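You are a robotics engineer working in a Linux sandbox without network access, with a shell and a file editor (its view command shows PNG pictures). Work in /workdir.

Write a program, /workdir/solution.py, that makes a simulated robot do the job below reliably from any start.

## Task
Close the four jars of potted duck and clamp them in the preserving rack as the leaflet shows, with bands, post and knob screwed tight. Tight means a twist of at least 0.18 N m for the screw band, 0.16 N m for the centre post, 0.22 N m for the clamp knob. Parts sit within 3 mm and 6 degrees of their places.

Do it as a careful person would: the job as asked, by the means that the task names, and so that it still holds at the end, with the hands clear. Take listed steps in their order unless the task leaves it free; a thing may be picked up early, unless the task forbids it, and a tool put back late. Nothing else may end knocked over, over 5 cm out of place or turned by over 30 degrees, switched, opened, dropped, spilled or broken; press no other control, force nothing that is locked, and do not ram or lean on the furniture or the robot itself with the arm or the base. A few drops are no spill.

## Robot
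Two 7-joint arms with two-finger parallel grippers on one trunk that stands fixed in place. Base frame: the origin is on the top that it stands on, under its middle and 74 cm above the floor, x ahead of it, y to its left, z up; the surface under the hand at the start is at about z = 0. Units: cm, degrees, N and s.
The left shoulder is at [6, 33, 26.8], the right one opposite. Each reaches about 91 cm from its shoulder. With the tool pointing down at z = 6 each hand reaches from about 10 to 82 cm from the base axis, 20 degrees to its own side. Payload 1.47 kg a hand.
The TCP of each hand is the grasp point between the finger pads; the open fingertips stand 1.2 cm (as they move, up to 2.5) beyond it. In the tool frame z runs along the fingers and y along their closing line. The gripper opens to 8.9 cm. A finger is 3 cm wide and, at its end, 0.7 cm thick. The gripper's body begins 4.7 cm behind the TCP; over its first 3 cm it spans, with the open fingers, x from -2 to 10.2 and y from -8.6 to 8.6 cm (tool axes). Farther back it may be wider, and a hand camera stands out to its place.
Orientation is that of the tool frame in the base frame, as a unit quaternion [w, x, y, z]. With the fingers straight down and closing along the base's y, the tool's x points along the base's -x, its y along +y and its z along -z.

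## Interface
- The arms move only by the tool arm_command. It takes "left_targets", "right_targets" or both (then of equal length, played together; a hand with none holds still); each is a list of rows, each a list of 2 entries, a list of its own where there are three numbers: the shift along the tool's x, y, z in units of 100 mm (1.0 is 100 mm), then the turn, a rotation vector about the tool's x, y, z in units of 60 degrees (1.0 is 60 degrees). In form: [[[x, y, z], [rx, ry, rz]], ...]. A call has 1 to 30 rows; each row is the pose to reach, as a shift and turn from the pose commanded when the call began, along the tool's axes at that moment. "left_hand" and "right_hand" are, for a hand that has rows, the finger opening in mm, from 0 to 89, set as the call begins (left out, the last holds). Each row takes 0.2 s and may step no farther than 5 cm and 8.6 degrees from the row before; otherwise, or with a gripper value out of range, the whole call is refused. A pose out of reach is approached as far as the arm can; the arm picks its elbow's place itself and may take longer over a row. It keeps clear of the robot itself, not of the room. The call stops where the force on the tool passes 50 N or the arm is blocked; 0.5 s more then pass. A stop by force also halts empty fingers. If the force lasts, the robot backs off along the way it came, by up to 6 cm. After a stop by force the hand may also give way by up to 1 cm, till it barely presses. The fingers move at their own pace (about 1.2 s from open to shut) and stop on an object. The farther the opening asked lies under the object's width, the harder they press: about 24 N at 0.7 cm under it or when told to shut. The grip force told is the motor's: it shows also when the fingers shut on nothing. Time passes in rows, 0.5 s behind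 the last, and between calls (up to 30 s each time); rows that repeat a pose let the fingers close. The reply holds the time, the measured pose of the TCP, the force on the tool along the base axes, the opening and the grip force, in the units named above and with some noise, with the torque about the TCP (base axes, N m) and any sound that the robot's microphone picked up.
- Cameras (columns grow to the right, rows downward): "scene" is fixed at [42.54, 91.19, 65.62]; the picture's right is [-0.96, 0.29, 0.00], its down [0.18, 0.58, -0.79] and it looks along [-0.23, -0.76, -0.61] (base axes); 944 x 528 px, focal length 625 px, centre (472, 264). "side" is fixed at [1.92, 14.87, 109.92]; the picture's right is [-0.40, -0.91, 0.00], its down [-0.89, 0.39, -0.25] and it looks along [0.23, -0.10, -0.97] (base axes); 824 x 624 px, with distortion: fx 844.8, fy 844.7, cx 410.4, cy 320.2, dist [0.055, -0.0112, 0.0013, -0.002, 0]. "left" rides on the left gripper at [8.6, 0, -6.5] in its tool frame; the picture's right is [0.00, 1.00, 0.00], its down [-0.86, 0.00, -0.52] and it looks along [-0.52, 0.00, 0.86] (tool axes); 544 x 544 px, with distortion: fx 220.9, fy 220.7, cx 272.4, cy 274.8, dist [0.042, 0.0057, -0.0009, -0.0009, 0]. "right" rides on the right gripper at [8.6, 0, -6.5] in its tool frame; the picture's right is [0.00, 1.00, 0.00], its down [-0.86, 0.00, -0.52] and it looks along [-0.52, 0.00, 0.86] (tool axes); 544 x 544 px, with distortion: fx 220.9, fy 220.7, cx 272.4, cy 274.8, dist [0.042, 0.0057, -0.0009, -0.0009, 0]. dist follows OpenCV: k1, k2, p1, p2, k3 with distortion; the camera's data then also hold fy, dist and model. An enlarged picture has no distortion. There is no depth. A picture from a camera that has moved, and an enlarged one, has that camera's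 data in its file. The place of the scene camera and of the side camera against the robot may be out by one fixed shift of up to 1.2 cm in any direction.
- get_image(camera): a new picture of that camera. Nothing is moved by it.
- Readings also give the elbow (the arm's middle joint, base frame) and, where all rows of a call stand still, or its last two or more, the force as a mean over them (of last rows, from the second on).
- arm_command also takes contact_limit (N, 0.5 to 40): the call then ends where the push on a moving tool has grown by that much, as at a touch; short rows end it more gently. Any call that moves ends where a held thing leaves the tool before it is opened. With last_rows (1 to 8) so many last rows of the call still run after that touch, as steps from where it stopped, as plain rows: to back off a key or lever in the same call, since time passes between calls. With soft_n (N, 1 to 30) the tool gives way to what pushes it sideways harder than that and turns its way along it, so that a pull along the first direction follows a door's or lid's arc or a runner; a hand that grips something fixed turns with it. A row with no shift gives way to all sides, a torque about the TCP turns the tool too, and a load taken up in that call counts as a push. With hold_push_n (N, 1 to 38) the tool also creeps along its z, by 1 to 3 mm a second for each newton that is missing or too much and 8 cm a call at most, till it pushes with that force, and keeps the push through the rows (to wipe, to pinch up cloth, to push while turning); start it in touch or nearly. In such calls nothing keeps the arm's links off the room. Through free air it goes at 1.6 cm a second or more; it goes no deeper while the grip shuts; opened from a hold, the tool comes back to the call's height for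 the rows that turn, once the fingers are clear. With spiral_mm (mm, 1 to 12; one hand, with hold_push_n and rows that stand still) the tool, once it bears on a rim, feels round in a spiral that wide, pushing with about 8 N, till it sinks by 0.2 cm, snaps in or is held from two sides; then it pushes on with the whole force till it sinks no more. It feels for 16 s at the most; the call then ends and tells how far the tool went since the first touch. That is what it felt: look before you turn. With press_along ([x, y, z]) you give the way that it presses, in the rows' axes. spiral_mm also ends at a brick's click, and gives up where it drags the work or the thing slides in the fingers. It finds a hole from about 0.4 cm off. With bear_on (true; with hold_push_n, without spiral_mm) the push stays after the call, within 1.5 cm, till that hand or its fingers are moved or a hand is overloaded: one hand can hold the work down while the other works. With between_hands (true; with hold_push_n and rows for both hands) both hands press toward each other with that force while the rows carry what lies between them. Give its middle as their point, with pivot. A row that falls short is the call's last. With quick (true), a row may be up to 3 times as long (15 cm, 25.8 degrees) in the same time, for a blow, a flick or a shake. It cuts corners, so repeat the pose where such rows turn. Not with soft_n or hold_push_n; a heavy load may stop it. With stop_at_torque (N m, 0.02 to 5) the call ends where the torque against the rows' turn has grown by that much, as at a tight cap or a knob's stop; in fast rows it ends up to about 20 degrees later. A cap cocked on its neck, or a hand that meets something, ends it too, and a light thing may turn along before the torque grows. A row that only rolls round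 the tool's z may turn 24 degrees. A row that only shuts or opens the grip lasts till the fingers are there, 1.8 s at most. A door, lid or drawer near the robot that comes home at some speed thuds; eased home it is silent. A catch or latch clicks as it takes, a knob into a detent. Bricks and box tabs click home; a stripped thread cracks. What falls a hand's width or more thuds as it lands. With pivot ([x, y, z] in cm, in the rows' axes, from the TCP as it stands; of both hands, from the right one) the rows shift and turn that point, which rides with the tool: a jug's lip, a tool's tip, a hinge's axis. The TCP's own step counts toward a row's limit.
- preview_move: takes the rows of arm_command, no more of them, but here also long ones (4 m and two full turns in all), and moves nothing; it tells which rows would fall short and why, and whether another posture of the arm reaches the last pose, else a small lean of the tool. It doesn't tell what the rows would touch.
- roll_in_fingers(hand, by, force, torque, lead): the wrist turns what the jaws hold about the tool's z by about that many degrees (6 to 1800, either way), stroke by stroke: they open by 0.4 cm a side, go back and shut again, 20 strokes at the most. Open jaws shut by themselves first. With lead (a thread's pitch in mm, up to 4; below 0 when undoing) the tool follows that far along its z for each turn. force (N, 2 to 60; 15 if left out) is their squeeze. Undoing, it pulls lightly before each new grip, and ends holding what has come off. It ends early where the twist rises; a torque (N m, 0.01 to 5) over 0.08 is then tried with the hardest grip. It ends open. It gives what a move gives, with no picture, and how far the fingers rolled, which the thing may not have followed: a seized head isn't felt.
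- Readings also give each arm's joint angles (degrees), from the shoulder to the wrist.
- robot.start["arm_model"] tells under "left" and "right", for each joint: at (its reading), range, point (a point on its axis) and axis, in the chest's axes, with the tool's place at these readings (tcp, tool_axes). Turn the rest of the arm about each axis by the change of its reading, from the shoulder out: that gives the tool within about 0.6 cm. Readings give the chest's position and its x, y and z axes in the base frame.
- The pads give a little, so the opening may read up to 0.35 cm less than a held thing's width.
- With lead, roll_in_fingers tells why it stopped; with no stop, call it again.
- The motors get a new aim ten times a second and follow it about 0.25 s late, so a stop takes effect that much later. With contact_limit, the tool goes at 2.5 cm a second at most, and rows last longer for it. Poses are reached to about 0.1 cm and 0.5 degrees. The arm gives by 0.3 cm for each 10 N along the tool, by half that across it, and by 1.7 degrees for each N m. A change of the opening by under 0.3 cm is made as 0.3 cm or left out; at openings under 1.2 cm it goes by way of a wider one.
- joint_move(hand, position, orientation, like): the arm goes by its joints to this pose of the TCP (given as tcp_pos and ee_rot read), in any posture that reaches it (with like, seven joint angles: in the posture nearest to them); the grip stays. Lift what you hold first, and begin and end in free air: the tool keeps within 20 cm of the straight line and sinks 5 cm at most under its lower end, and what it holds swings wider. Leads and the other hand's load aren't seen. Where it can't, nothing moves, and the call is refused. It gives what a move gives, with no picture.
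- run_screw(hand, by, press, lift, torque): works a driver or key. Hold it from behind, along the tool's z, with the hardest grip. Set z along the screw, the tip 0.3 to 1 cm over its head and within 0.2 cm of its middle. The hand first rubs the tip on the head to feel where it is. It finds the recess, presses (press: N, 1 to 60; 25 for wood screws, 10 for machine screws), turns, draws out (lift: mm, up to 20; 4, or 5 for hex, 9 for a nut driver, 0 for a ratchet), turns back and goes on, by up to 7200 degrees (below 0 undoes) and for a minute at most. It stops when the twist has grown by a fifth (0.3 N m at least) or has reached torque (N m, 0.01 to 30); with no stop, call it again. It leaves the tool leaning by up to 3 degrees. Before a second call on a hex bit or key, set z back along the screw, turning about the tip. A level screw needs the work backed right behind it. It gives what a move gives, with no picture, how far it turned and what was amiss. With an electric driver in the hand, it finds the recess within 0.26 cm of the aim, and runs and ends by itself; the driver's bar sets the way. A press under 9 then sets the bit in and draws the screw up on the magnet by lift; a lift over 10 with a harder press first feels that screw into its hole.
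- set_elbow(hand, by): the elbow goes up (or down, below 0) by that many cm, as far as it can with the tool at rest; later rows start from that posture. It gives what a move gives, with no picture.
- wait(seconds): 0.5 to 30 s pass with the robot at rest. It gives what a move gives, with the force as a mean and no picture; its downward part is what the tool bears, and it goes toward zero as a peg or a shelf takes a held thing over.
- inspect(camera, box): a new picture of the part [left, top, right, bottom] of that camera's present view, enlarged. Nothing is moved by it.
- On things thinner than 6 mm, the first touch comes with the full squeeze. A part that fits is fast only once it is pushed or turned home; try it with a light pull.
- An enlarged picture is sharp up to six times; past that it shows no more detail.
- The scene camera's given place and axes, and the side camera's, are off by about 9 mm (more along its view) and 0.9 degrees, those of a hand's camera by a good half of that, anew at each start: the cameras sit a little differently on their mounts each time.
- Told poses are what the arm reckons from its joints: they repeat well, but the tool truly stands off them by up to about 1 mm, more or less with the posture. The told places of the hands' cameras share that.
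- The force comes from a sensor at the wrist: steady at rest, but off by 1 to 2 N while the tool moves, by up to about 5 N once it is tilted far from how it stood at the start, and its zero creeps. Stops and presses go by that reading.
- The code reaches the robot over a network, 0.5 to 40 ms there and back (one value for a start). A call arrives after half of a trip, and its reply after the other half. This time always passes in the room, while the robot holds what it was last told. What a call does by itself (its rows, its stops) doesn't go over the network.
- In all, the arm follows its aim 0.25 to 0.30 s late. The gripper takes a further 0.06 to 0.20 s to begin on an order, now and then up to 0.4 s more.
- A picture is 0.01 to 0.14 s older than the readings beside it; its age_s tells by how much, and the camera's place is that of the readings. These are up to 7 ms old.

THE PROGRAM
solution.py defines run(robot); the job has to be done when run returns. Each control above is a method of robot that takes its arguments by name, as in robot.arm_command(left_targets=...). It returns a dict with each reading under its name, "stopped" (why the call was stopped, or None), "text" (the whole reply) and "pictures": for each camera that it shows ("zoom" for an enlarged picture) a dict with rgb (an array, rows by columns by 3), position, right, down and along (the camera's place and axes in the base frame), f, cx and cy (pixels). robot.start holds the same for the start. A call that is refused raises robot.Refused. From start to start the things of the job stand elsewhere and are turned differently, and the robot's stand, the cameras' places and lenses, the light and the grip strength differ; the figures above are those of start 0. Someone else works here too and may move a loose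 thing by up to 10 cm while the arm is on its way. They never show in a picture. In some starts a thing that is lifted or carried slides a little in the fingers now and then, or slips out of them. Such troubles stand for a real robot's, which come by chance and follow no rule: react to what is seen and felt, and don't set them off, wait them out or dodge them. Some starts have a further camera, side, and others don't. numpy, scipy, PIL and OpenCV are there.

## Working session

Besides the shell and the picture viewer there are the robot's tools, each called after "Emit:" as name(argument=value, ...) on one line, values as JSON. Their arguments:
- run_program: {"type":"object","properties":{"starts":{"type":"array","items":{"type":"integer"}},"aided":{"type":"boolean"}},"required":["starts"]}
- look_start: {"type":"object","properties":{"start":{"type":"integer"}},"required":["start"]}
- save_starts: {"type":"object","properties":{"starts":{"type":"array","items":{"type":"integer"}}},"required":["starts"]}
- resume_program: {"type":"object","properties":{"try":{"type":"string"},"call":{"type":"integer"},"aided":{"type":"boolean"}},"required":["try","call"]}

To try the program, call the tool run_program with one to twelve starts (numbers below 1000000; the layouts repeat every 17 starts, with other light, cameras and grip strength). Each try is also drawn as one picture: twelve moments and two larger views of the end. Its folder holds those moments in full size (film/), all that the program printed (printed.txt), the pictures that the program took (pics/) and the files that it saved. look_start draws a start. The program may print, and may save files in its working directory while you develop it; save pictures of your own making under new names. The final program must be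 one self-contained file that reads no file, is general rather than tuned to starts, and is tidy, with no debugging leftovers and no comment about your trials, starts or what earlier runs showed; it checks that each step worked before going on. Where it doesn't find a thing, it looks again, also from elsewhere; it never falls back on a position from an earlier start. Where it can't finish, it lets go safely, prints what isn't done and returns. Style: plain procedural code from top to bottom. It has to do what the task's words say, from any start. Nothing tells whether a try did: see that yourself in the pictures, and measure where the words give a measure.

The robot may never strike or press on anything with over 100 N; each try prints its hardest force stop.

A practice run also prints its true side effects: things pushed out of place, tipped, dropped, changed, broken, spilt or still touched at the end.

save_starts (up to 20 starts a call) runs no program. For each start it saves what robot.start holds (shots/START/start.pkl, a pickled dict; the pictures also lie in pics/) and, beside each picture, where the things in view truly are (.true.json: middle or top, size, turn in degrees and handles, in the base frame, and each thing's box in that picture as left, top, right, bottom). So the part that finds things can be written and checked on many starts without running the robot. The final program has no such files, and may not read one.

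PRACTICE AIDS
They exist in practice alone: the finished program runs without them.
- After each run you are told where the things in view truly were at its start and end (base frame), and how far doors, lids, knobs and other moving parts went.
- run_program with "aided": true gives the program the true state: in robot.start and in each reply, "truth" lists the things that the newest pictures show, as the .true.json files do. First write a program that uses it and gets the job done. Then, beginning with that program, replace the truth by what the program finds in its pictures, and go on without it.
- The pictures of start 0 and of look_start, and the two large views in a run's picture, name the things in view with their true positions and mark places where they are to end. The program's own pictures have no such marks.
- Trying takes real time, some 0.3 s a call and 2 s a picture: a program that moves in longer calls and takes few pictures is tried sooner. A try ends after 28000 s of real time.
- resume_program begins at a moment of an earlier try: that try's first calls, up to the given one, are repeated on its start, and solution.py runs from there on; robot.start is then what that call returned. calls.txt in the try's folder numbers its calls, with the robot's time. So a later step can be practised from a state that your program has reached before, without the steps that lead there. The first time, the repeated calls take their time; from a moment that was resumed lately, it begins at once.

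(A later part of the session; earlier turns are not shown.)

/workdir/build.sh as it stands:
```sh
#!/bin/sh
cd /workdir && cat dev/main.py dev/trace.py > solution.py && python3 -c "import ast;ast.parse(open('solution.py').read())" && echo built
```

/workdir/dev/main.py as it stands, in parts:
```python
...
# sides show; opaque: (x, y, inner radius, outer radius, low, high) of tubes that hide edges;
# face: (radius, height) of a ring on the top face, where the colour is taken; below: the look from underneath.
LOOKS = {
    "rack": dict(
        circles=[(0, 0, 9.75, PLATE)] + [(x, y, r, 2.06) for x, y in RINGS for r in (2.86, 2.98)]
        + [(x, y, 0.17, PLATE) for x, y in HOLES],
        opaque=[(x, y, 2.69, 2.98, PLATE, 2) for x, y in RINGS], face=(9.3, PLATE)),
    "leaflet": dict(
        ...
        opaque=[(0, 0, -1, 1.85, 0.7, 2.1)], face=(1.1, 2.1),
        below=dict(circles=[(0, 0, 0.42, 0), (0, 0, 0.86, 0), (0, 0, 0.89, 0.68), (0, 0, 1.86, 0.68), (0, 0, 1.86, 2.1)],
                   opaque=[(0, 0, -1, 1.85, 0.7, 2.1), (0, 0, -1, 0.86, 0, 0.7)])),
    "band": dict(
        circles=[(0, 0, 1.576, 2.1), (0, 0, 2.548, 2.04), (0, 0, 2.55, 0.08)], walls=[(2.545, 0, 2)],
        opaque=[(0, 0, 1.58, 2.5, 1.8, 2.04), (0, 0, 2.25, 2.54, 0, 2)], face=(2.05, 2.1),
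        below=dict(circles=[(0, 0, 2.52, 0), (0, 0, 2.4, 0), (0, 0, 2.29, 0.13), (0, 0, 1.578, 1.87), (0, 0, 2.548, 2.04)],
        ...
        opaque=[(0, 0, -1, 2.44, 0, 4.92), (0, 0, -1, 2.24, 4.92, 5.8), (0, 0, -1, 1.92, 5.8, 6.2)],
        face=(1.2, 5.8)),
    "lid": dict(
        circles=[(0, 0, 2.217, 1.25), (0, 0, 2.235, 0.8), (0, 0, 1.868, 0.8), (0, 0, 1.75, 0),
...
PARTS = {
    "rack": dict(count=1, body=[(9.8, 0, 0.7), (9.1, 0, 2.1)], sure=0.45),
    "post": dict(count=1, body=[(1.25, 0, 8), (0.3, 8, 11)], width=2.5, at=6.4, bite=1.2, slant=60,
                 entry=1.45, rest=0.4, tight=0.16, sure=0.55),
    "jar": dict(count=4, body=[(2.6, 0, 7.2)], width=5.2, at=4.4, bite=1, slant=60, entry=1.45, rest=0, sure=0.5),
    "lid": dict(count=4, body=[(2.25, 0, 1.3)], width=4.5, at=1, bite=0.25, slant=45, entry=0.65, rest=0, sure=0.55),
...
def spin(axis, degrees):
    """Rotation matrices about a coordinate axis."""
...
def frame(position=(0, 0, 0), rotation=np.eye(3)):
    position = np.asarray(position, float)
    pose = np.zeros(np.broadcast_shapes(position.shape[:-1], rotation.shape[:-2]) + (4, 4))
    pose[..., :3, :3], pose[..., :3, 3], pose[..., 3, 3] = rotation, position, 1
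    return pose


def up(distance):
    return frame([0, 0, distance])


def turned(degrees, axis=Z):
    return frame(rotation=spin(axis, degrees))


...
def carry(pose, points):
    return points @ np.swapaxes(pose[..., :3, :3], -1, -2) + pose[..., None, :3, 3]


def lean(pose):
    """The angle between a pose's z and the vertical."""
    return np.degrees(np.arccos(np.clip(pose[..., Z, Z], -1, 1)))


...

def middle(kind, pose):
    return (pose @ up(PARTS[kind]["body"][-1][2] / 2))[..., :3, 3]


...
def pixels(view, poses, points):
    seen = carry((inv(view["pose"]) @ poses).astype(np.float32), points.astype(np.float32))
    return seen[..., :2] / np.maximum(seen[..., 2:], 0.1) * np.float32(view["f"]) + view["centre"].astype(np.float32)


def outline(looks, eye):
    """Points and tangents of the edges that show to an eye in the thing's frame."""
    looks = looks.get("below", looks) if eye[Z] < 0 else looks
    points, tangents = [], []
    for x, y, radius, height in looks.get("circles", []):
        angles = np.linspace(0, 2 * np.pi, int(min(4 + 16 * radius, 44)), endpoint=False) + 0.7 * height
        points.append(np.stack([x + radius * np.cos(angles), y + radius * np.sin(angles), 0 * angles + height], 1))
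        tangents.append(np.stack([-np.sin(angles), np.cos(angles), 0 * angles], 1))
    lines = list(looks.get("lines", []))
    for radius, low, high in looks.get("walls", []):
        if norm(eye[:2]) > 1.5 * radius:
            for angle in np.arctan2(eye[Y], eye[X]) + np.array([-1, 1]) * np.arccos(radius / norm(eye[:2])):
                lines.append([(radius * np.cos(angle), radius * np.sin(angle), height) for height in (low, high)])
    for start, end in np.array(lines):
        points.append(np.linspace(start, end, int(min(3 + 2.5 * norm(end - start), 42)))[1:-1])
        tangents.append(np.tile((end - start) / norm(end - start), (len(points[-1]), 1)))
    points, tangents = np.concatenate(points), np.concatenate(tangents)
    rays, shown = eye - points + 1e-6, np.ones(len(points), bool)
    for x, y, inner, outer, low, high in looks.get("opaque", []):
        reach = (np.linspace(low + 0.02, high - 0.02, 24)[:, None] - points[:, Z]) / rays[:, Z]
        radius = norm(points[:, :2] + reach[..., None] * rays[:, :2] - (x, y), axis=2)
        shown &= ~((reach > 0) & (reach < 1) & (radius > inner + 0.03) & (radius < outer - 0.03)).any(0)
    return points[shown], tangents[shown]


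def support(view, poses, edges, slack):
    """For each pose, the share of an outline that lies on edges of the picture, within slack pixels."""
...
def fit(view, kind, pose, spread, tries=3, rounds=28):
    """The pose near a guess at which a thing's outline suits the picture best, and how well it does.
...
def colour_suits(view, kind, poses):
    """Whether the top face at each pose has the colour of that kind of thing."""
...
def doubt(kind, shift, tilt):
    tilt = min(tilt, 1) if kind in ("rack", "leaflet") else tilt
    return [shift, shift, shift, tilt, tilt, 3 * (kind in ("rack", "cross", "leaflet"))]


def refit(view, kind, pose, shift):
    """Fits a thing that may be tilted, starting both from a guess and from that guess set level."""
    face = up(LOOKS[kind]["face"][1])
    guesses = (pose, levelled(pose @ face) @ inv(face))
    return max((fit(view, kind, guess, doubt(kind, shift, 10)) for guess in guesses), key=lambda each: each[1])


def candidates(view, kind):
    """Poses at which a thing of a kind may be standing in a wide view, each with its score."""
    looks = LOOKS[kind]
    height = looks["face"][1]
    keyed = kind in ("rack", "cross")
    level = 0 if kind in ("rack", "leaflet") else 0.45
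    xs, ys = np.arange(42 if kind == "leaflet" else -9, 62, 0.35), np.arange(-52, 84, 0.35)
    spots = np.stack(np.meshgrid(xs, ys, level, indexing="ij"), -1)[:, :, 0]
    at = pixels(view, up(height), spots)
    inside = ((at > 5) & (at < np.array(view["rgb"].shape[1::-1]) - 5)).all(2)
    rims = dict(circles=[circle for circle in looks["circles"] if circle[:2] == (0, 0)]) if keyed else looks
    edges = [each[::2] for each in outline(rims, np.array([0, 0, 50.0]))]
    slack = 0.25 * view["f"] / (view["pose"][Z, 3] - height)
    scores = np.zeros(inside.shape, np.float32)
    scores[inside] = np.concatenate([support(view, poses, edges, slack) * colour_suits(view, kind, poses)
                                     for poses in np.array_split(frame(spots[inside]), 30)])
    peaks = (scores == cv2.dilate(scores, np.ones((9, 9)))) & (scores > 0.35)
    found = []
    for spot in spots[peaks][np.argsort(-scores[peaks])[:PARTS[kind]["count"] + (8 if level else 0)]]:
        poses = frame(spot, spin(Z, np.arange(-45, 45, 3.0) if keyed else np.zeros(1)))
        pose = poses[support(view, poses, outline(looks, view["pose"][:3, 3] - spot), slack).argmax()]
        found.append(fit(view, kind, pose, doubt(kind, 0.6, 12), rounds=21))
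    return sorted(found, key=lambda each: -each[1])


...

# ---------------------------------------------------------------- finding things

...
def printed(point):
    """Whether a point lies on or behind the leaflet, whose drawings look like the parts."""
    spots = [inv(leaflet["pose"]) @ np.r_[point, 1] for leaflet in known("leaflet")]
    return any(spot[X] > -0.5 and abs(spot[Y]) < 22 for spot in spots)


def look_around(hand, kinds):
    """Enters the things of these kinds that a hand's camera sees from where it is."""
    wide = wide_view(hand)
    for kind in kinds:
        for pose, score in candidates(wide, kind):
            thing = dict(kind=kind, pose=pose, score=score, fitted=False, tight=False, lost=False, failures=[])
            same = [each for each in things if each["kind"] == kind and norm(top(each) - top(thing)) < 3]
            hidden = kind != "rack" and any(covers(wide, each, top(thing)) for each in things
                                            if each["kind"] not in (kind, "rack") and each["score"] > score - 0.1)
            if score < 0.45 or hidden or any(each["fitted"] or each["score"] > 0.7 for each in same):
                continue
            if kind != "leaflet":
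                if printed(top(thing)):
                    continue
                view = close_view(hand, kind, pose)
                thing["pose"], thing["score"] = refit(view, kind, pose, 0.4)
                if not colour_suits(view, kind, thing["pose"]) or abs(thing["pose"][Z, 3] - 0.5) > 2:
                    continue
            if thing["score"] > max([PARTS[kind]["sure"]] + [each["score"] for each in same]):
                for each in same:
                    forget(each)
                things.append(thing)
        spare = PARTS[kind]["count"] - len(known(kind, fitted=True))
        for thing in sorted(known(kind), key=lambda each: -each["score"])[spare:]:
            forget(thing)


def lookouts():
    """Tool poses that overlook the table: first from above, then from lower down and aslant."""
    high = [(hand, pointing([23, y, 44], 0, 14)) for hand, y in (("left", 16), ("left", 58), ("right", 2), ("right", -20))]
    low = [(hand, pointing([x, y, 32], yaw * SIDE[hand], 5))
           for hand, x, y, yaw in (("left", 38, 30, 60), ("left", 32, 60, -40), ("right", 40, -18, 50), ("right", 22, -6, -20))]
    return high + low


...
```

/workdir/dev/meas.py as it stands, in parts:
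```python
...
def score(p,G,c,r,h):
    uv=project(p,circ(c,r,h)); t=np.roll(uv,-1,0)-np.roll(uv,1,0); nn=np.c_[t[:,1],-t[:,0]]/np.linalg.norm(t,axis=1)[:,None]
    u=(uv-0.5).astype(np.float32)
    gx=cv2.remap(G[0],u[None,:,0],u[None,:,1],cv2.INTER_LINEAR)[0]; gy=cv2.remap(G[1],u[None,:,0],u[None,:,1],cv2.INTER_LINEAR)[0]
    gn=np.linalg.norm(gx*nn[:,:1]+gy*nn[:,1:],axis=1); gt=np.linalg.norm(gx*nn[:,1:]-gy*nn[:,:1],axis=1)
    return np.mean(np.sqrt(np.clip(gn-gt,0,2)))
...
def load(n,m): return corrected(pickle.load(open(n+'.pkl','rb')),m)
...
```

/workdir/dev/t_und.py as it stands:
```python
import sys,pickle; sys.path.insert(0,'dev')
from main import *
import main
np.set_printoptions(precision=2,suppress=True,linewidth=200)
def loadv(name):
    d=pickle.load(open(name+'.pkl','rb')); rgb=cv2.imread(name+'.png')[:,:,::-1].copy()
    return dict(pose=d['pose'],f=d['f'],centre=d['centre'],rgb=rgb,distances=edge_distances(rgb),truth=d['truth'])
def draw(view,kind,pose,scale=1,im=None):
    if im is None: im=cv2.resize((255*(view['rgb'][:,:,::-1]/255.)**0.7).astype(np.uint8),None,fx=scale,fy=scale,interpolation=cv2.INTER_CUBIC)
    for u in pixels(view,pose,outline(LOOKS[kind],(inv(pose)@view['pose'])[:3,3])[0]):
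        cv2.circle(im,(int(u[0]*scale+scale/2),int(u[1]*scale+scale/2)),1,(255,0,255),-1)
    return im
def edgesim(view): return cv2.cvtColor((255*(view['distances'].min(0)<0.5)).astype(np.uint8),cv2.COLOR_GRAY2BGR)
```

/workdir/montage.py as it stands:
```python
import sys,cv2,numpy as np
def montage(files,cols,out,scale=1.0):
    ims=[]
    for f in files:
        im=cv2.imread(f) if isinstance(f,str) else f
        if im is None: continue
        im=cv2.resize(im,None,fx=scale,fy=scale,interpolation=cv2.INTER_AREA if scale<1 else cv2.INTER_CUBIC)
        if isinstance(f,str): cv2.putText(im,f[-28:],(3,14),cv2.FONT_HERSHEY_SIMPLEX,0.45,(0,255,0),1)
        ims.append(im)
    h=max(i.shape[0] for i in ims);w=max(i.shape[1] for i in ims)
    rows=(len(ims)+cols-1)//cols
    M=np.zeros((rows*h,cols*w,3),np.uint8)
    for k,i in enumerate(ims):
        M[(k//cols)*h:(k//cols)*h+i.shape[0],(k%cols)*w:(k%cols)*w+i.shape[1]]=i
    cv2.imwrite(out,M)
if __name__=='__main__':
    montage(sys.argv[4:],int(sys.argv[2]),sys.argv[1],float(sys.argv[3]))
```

View /workdir/v/m1.png

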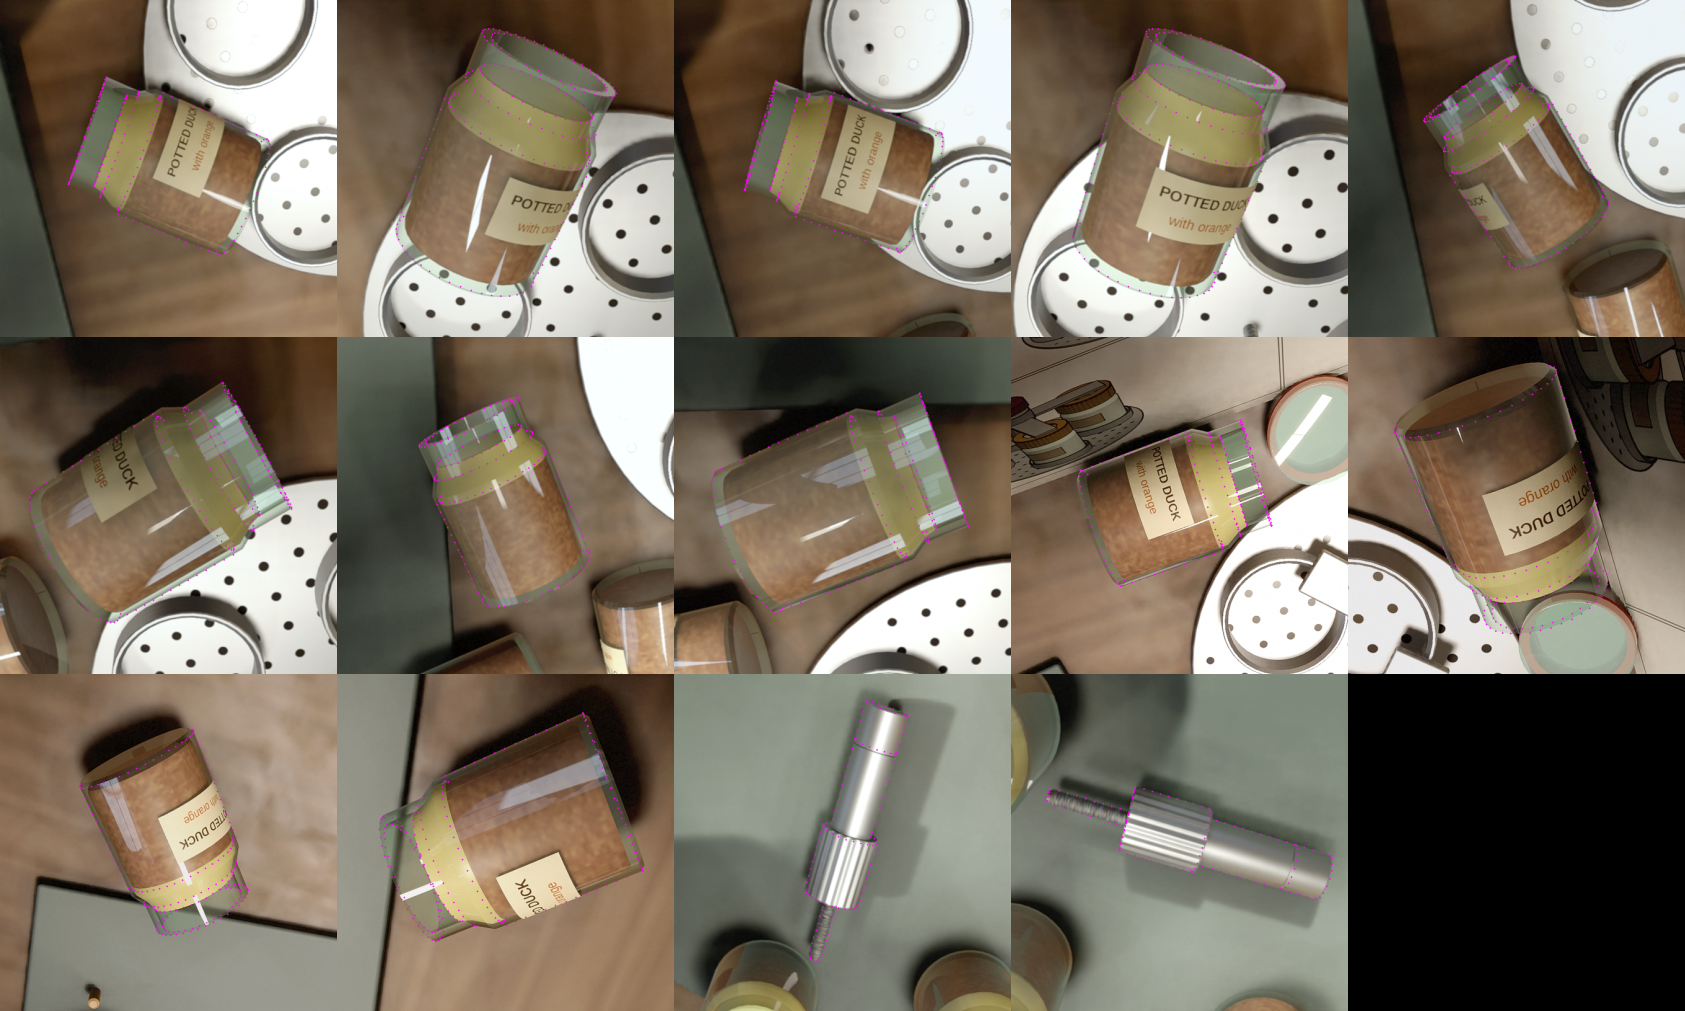

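```bash
cd /workdir; python3 - <<'E'
s=open('dev/main.py').read()
def rep(a,b,n=1):
    global s
    assert s.count(a)==n,(s.count(a),a)
    s=s.replace(a,b)
rep('''# face: (radius, height) of a ring on the top face, where the colour is taken; below: the look from underneath.
''','''# face: (radius, height) of a ring on the top face, where the colour is taken; fallen: the look to an
# eye that is lower than the slope given with it.
''')
s=s.replace('below=dict(circles','fallen=dict(\n            slope=0, circles').replace('''
                   opaque=''','''
            opaque=''').replace('''
                   walls=[(2.545''','''
            walls=[(2.545''')
rep('''        face=(1.2, 5.8)),
''','''        face=(1.2, 5.8),
        fallen=dict(
            slope=0.8, circles=[(0, 0, 2.24, 7.2), (0, 0, 1.92, 6.2), (0, 0, 2.42, 4.8), (0, 0, 2.34, 0.4), (0, 0, 2.6, 0.15)],
            walls=[(2.6, 0.3, 5.2), (2.4, 0.5, 4.8), (2.245, 5.9, 7.1)],
            opaque=[(0, 0, -1, 2.35, 0.4, 4.8), (0, 0, -1, 2.2, 4.8, 5.5), (0, 0, -1, 1.92, 5.5, 6.2)])),
''')
rep('''    looks = looks.get("below", looks) if eye[Z] < 0 else looks
''','''    if "fallen" in looks and eye[Z] < looks["fallen"]["slope"] * norm(eye[:2]):
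        looks = looks["fallen"]
''')
rep('def middle(kind, pose):','def centre_of(kind, pose):')
a=s.index('def candidates('); b=s.index('# ---------------------------------------------------------------- finding things')
s=s[:a]+'''def candidates(view, kind, stances):
    """Poses that a thing of a kind may have in a wide view, each with its score.

    stances are the poses in which it may rest over a spot of the table.
    """
    looks = LOOKS[kind]
    keyed = kind in ("rack", "cross")
    rims = dict(circles=[circle for circle in looks["circles"] if circle[:2] == (0, 0)]) if keyed else looks
    xs, ys = np.arange(42 if kind == "leaflet" else -9, 66, 0.35), np.arange(-60, 84, 0.35)
    spots = np.stack(np.meshgrid(xs, ys, 0, indexing="ij"), -1)[:, :, 0]
    face = stances[0] @ up(looks["face"][1])
    at = pixels(view, up(face[Z, 3]), spots)
    inside = ((at > 5) & (at < np.array(view["rgb"].shape[1::-1]) - 5)).all(2)
    slack = 0.25 * view["f"] / (view["pose"] - face)[Z, 3]
    scores = np.zeros((len(stances),) + inside.shape, np.float32)
    for stance, plane in zip(stances, scores):
        edges = [each[::2] for each in outline(rims, (inv(stance) @ up(50))[:3, 3])]
        plane[inside] = np.concatenate([support(view, poses, edges, slack) * colour_suits(view, kind, poses)
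                                        for poses in np.array_split(frame(spots[inside]) @ stance, 30)])
    likeliest, scores = np.asarray(stances)[scores.argmax(0)], scores.max(0)
    peaks = (scores == cv2.dilate(scores, np.ones((9, 9)))) & (scores > 0.35)
    count = 1 if kind in ("rack", "leaflet") else PARTS[kind]["count"] + 8
    found = []
    for pose in (frame(spots[peaks]) @ likeliest[peaks])[np.argsort(-scores[peaks])[:count]]:
        poses = pose @ turned(np.arange(-45, 45, 3.0) if keyed else np.zeros(1))
        pose = poses[support(view, poses, outline(looks, (inv(pose) @ view["pose"])[:3, 3]), slack).argmax()]
        found.append(fit(view, kind, pose, doubt(kind, 0.6, 12), rounds=21))
    return sorted(found, key=lambda each: -each[1])


'''+s[b:]
rep('''candidates(wide, kind):
            thing''','''candidates(wide, kind, [up(0 if kind in ("rack", "leaflet") else 0.45)]):
            thing''')
rep('''def lookouts():''','''def landings(kind):
    """Groups of stances in which a part may come to rest after a fall."""
    radius, height = PARTS[kind]["body"][0][0], PARTS[kind]["body"][-1][2]
    if kind in ("jar", "post"):
        return [[up(0.7)], turned(np.arange(0, 360, 10)) @ up(radius + 0.5) @ turned(90, Y) @ up(-height / 2)]
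    ways = [frame(), up(height) @ turned(180, Y)] if "fallen" in LOOKS[kind] else [frame()]
    return [[up(level) @ way] for level in (1, 7.8) for way in ways]


def lookouts():''')
open('dev/main.py','w').write(s)
E
cat > dev/t_stray.py <<'E'
import sys,glob,re,time; sys.path.insert(0,'dev'); sys.path.insert(0,'.')
from t_und import *
for run in sys.argv[1:]:
  drops={int(m[1]):m for m in re.finditer(r'DROP (\d+) (\w+) from.*?lands (\[.*?\]) tilt (\d+)',open(run+'/printed.txt').read())}
  for f in sorted(glob.glob(run+'/d*_wide.pkl')):
    n,kind=f.split('/')[-1].split('_')[:2]; m=drops[int(n[1:])]; c=np.array(eval(m[3]))
    if c[2]<-5: continue
    v=loadv(f[:-4]); t0=time.time(); found=sorted([e for st in landings(kind) for e in candidates(v,kind,st)],key=lambda e:-e[1]); t0=time.time()-t0
    pickle.dump(found,open(f[:-4]+'_strays.pk','wb'))
    others=[np.array(t['centre']) for t in v['truth'] if kind in t['name'] and norm(c-t['centre'])>0.5]
    good=[(p,s) for p,s in found if norm(centre_of(kind,p)-c)<2]
    bad=[(p,s) for p,s in found if norm(centre_of(kind,p)-c)>=2 and all(norm(centre_of(kind,p)-o)>2 for o in others)]
    cv=loadv(f[:-8]+'close0')
    print(run[-2:],n,kind,'tilt',m[4],'z',c[2],'| good',['%.2f %.0f %.1f > %.2f %.0f %.1f'%(s,lean(p),norm(centre_of(kind,p)-c),r[1],lean(r[0]),norm(centre_of(kind,r[0])-c)) for p,s in good[:3] for r in [refit(cv,kind,p,0.5)]],'| bad',['%.2f %s %.0f'%(s,centre_of(kind,p).round(0),lean(p)) for p,s in bad[:3]],'%.0fs'%t0,flush=True)
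E
export OMP_NUM_THREADS=1; (timeout 560 python3 dev/t_stray.py runs/022_start0 runs/022_start8 > v/s0.txt 2>&1 &) ; timeout 560 python3 dev/t_stray.py runs/022_start3 runs/022_start5 > v/s1.txt 2>&1; cat v/s0.txt v/s1.txt
```

```text
t0 d00 lid tilt 0 z 0.7 | good ['0.83 9 0.4 > 0.73 2 0.3', '0.76 156 0.3 > 0.71 149 0.2'] | bad ['0.68 [33.  9.  9.] 8', '0.67 [26.  8.  9.] 165', '0.66 [31. 16.  9.] 9'] 7s
t0 d01 lid tilt 0 z 1.6 | good ['0.83 12 0.2 > 0.83 1 0.1', '0.78 171 0.4 > 0.78 159 0.3'] | bad ['0.69 [35.  9.  9.] 22', '0.68 [35.  9.  9.] 163', '0.68 [28.  8.  9.] 17'] 8s
t0 d02 lid tilt 0 z 0.7 | good ['0.87 13 0.2 > 0.79 1 0.1', '0.85 165 0.3 > 0.78 158 0.2'] | bad ['0.68 [25.  7.  8.] 1', '0.66 [25.  7.  8.] 175', '0.65 [31. 14.  9.] 8'] 7s
t0 d03 lid tilt 180 z 0.7 | good ['0.86 176 0.4 > 0.81 177 0.3', '0.86 5 0.3 > 0.75 6 0.1'] | bad ['0.59 [  4. -14.   8.] 164', '0.54 [5. 3. 2.] 15', '0.53 [4. 1. 8.] 173'] 8s
t0 d04 band tilt 172 z 2.3 | good ['0.79 173 0.2 > 0.91 172 0.1', '0.70 9 0.2 > 0.71 10 0.6'] | bad ['0.53 [26. 25.  4.] 40', '0.45 [36. -9.  6.] 176', '0.44 [36. -9.  7.] 33'] 4s
t0 d06 band tilt 0 z 2.0 | good ['0.91 7 0.4 > 0.88 9 0.5', '0.68 167 0.7 > 0.55 165 1.0'] | bad ['0.54 [48.  6.  8.] 25', '0.52 [ 21. -10.   9.] 9', '0.51 [59. 24.  3.] 38'] 8s
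t0 d08 knob tilt 180 z 1.7 | good ['0.77 11 0.1 > 0.74 12 0.9', '0.70 178 0.1 > 0.76 179 0.1'] | bad ['0.75 [43. 17. 11.] 3', '0.69 [  7. -15.   2.] 5', '0.57 [  6. -15.   2.] 174'] 2s
t0 d09 cross tilt 11 z 3.3 | good ['0.86 10 0.1 > 0.79 11 0.4'] | bad ['0.63 [ 15. -14.   8.] 47', '0.40 [  6. -15.   2.] 15', '0.39 [58. 52.  2.] 40'] 4s
t0 d10 post tilt 90 z 2.2 | good ['0.52 83 0.9 > 0.61 90 0.3'] | bad ['0.53 [49. 31.  6.] 20', '0.47 [49. 31.  7.] 26', '0.47 [48. 34.  7.] 28'] 13s
t0 d11 jar tilt 91 z 3.2 | good ['0.70 90 0.3 > 0.73 90 0.1', '0.41 16 1.7 > 0.37 16 1.5'] | bad ['0.52 [16. 60.  1.] 58', '0.51 [44. 22.  4.] 10', '0.46 [16. 50.  2.] 69'] 20s
t0 d12 jar tilt 90 z 3.2 | good ['0.70 90 0.2 > 0.75 90 0.1', '0.43 8 1.5 > 0.34 10 1.4'] | bad ['0.54 [21. 52.  6.] 12', '0.50 [21. 24.  3.] 93', '0.49 [22. 24.  4.] 23'] 18s
t0 d13 jar tilt 90 z 2.6 | good ['0.66 89 0.0 > 0.77 90 0.0', '0.41 12 1.8 > 0.36 13 1.9'] | bad ['0.59 [20. 55.  3.] 98', '0.50 [17. 59.  2.] 54', '0.48 [43. 22.  4.] 13'] 18s
t0 d14 jar tilt 90 z 2.6 | good ['0.67 90 0.2 > 0.75 90 0.1', '0.43 10 1.8 > 0.38 10 2.0'] | bad ['0.46 [20. 25.  4.] 2', '0.43 [30.  2.  4.] 39', '0.43 [18. 26.  2.] 83'] 17s
t8 d00 lid tilt 0 z 0.7 | good ['0.75 3 0.1 > 0.78 1 0.1', '0.67 171 0.1 > 0.73 159 0.2'] | bad ['0.72 [37.  4.  9.] 19', '0.70 [30.  4.  9.] 17', '0.69 [30.  4.  9.] 170'] 7s
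t8 d01 lid tilt 167 z 1.1 | good ['0.88 167 0.4 > 0.89 167 0.2', '0.71 12 0.3 > 0.67 22 0.4'] | bad ['0.72 [28.  3. 10.] 165', '0.71 [29.  3.  9.] 19', '0.71 [35.  3.  9.] 21'] 7s
t3 d01 lid tilt 1 z 0.7 | good ['0.78 3 0.1 > 0.80 2 0.2', '0.76 162 0.2 > 0.80 151 0.2'] | bad ['0.72 [48.  7. 11.] 163', '0.71 [47. 13.  8.] 17', '0.70 [48. 13. 10.] 161'] 7s
t3 d02 lid tilt 180 z 1.6 | good ['0.85 176 0.2 > 0.88 180 0.2', '0.84 13 0.2 > 0.82 19 0.2'] | bad ['0.68 [42.  7.  9.] 1', '0.66 [35.  0.  8.] 1', '0.66 [35.  0.  8.] 169'] 8s
t3 d03 lid tilt 23 z 1.3 | good ['0.77 160 0.1 > 0.69 161 0.2', '0.76 10 0.3 > 0.79 23 0.1'] | bad ['0.70 [33.  2.  9.] 23', '0.68 [32.  2.  9.] 153', '0.67 [33.  9.  9.] 1'] 8s
t3 d04 band tilt 150 z 3.1 | good ['0.73 151 0.2 > 0.83 150 0.1', '0.68 7 1.0 > 0.60 9 1.3'] | bad ['0.62 [44. 23.  9.] 140', '0.57 [46. 33.  1.] 177', '0.56 [29. 20.  3.] 40'] 7s
t3 d05 band tilt 4 z 1.9 | good ['0.89 4 0.2 > 0.83 5 0.2', '0.69 166 0.5 > 0.57 165 0.9'] | bad ['0.61 [41. 32.  2.] 170', '0.60 [46. 41.  3.] 162', '0.57 [34. 39.  2.] 169'] 9s
t3 d06 band tilt 180 z 2.0 | good ['0.86 179 0.3 > 0.93 180 0.1', '0.78 7 0.3 > 0.73 9 0.8'] | bad ['0.59 [52. 14. 10.] 40', '0.54 [ 42. -14.   9.] 21', '0.53 [ 42. -14.   8.] 156'] 6s
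t3 d07 band tilt 180 z 2.0 | good ['0.86 178 0.4 > 0.92 180 0.2', '0.76 1 0.3 > 0.75 9 0.7'] | bad ['0.56 [36.  4.  2.] 175', '0.55 [38. -1.  8.] 177', '0.54 [ 41. -30.   8.] 171'] 5s
t3 d09 cross tilt 4 z 3.3 | good ['0.83 4 0.4 > 0.84 4 0.0'] | bad ['0.54 [41.  7.  7.] 13', '0.41 [23. -3.  9.] 10', '0.33 [50. 10.  8.] 13'] 4s
t3 d10 post tilt 0 z 6.4 | good ['0.76 1 0.1 > 0.83 0 0.2'] | bad ['0.53 [54. 23.  7.] 16', '0.51 [36. 11.  1.] 97', '0.50 [ 8. 38.  3.] 116'] 14s
t3 d11 jar tilt 90 z 2.6 | good ['0.72 89 0.2 > 0.75 89 0.1'] | bad ['0.53 [43. -9.  5.] 39', '0.51 [55. 16.  3.] 87', '0.51 [57. 18.  3.] 87'] 19s
t3 d13 jar tilt 0 z 4.5 | good ['0.84 0 0.2 > 0.88 0 0.2'] | bad ['0.45 [34.  6.  2.] 69', '0.44 [  3. -21.   4.] 114', '0.38 [  7. -16.   5.] 50'] 19s
t3 d14 jar tilt 90 z 2.6 | good ['0.69 91 0.3 > 0.75 90 0.2', '0.45 8 1.8 > 0.38 9 1.7'] | bad ['0.59 [23. 34.  4.] 122', '0.54 [51. 20.  4.] 15', '0.51 [52. 21.  5.] 25'] 18s
t5 d00 lid tilt 180 z 1.6 | good ['0.92 177 0.2 > 0.89 179 0.2', '0.87 13 0.4 > 0.79 20 0.2'] | bad ['0.71 [43. 30. 10.] 160', '0.69 [43. 23.  9.] 24', '0.69 [42. 29.  8.] 18'] 7s
t5 d02 lid tilt 5 z 0.8 | good ['0.83 1 0.2 > 0.82 5 0.1', '0.83 154 0.1 > 0.81 146 0.1'] | bad ['0.70 [40. 15.  9.] 19', '0.69 [40. 15.  9.] 164', '0.69 [33. 15.  9.] 18'] 7s
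t5 d03 lid tilt 0 z 0.7 | good ['0.87 9 0.2 > 0.81 1 0.2', '0.87 160 0.3 > 0.79 157 0.2'] | bad ['0.68 [39. 19.  9.] 19', '0.67 [33. 18.  9.] 7', '0.65 [32. 25. 10.] 19'] 7s
t5 d04 band tilt 169 z 1.5 | good ['0.80 170 0.5 > 0.90 169 0.2', '0.73 3 0.4 > 0.75 16 0.7'] | bad ['0.67 [33. 17.  3.] 10', '0.65 [29. 57.  3.] 40', '0.65 [32. 47. 10.] 40'] 5s
t5 d05 band tilt 18 z 2.7 | good ['0.89 8 0.4 > 0.83 9 0.7', '0.66 167 1.1 > 0.56 165 1.2'] | bad ['0.65 [33. 17.  2.] 15', '0.61 [33. 17.  2.] 179', '0.57 [34. 16.  3.] 177'] 5s
t5 d06 band tilt 180 z 2.0 | good ['0.84 178 0.2 > 0.94 180 0.2', '0.77 8 0.1 > 0.74 18 1.0'] | bad ['0.65 [37. 40.  3.] 40', '0.57 [43. 36.  1.] 177', '0.49 [43. 34.  2.] 4'] 3s
```

```bash
cd /workdir; ls runs/0{0,1}*/*.pkl 2>/dev/null | sed 's/[0-9]*\.pkl//;s/_[a-z]*$//' | sort | uniq -c | head -20; cat > dev/t_ring.py <<'E'
import sys,glob,re,time; sys.path.insert(0,'dev'); sys.path.insert(0,'.')
from t_und import *
rows=[]
for f in sorted(glob.glob('runs/022_*/d*_wide.pkl')+glob.glob('runs/022_*/d*lid_close*.pkl')):
    d=pickle.load(open(f,'rb')); d['rgb']=cv2.imread(f[:-4]+'.png')[:,:,::-1]
    for t in d['truth'] or []:
        if 'lid' not in t['name'] or 8<t['tilt']<172: continue
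        p=frame(t['centre'],spin(X,180*(t['tilt']>90)))@up(-0.65)
        at=pixels(d,p,np.r_[carry(turned(np.arange(0,360,45)),np.array([[2.06,0,0.7]]))[:,0],carry(turned(np.arange(0,360,45)),np.array([[1,0,1.3]]))[:,0]]).astype(int)
        if at.min()<0 or (at>=d['rgb'].shape[1::-1]).any(): continue
        s=d['rgb'][at[:,1],at[:,0]]+1.
        rows.append((f[9:15],t['tilt']>90,*np.median(s[:8],0),*np.median(s[8:],0)))
for run in sorted({r[0] for r in rows}):
    for invd in (False,True):
        a=np.array([r[2:] for r in rows if r[0]==run and r[1]==invd])
        if len(a): print(run,invd,len(a),'ring',np.median(a[:,:3],0),'g/r',np.percentile(a[:,1]/a[:,0],[0,10,50,90,100]),'b/r',np.percentile(a[:,2]/a[:,0],[0,10,50,90,100]),'rel g/r',np.percentile(a[:,1]/a[:,0]/(a[:,4]/a[:,3]),[0,10,50,90,100]))
E
python3 dev/t_ring.py; python3 montage.py v/m1.png 8 0.25 $(for d in runs/02[34]_*; do ls $d/fit*_lid.jpg | sed -n '3p;40p'; done)
```

```text
      2 runs/003_start0/band
      2 runs/003_start0/cross
      2 runs/003_start0/jar
      2 runs/003_start0/knob
      2 runs/003_start0/lid
      6 runs/003_start0/post
      8 runs/003_start0/rack
      8 runs/003_start0/stud
      1 runs/004_start0/a
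      4 runs/004_start0/b
      1 runs/005_start0/bandat
      1 runs/005_start0/bandin
      1 runs/005_start0/bandon
      1 runs/005_start0/bandover
      2 runs/005_start0/jarat
      2 runs/005_start0/jarin
      1 runs/005_start0/lidat
      1 runs/005_start0/lidin
      1 runs/005_start0/lidon
      1 runs/005_start0/lidover
start0 False 45 ring [226.5 224.  200. ] g/r [0.88 0.97 0.99 1.03 1.04] b/r [0.74 0.85 0.88 0.93 0.94] rel g/r [0.85 0.88 0.9  0.94 0.99]
start0 True 11 ring [232.5 118.   49.5] g/r [0.35 0.45 0.5  0.51 0.52] b/r [0.09 0.14 0.23 0.24 0.24] rel g/r [0.35 0.45 0.47 0.49 0.5 ]
start3 False 26 ring [181.75 172.   146.25] g/r [0.83 0.84 0.91 0.96 1.06] b/r [0.66 0.69 0.77 0.83 0.93] rel g/r [0.76 0.78 0.88 0.91 0.98]
start3 True 12 ring [193.25 120.    71.5 ] g/r [0.33 0.37 0.63 0.88 1.  ] b/r [0.09 0.13 0.37 0.52 1.  ] rel g/r [0.32 0.35 0.6  0.89 1.  ]
start5 False 20 ring [186.5 181.5 171. ] g/r [0.76 0.88 0.95 1.02 1.03] b/r [0.57 0.8  0.89 0.97 0.97] rel g/r [0.76 0.82 0.88 0.92 0.94]
start5 True 7 ring [196.   84.   37.5] g/r [0.37 0.38 0.43 0.59 0.72] b/r [0.16 0.17 0.19 0.4  0.56] rel g/r [0.34 0.34 0.38 0.53 0.63]
start8 False 9 ring [215.5 207.  186. ] g/r [0.93 0.93 0.94 1.02 1.03] b/r [0.83 0.84 0.86 0.92 0.92] rel g/r [0.83 0.83 0.87 0.96 0.96]
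```

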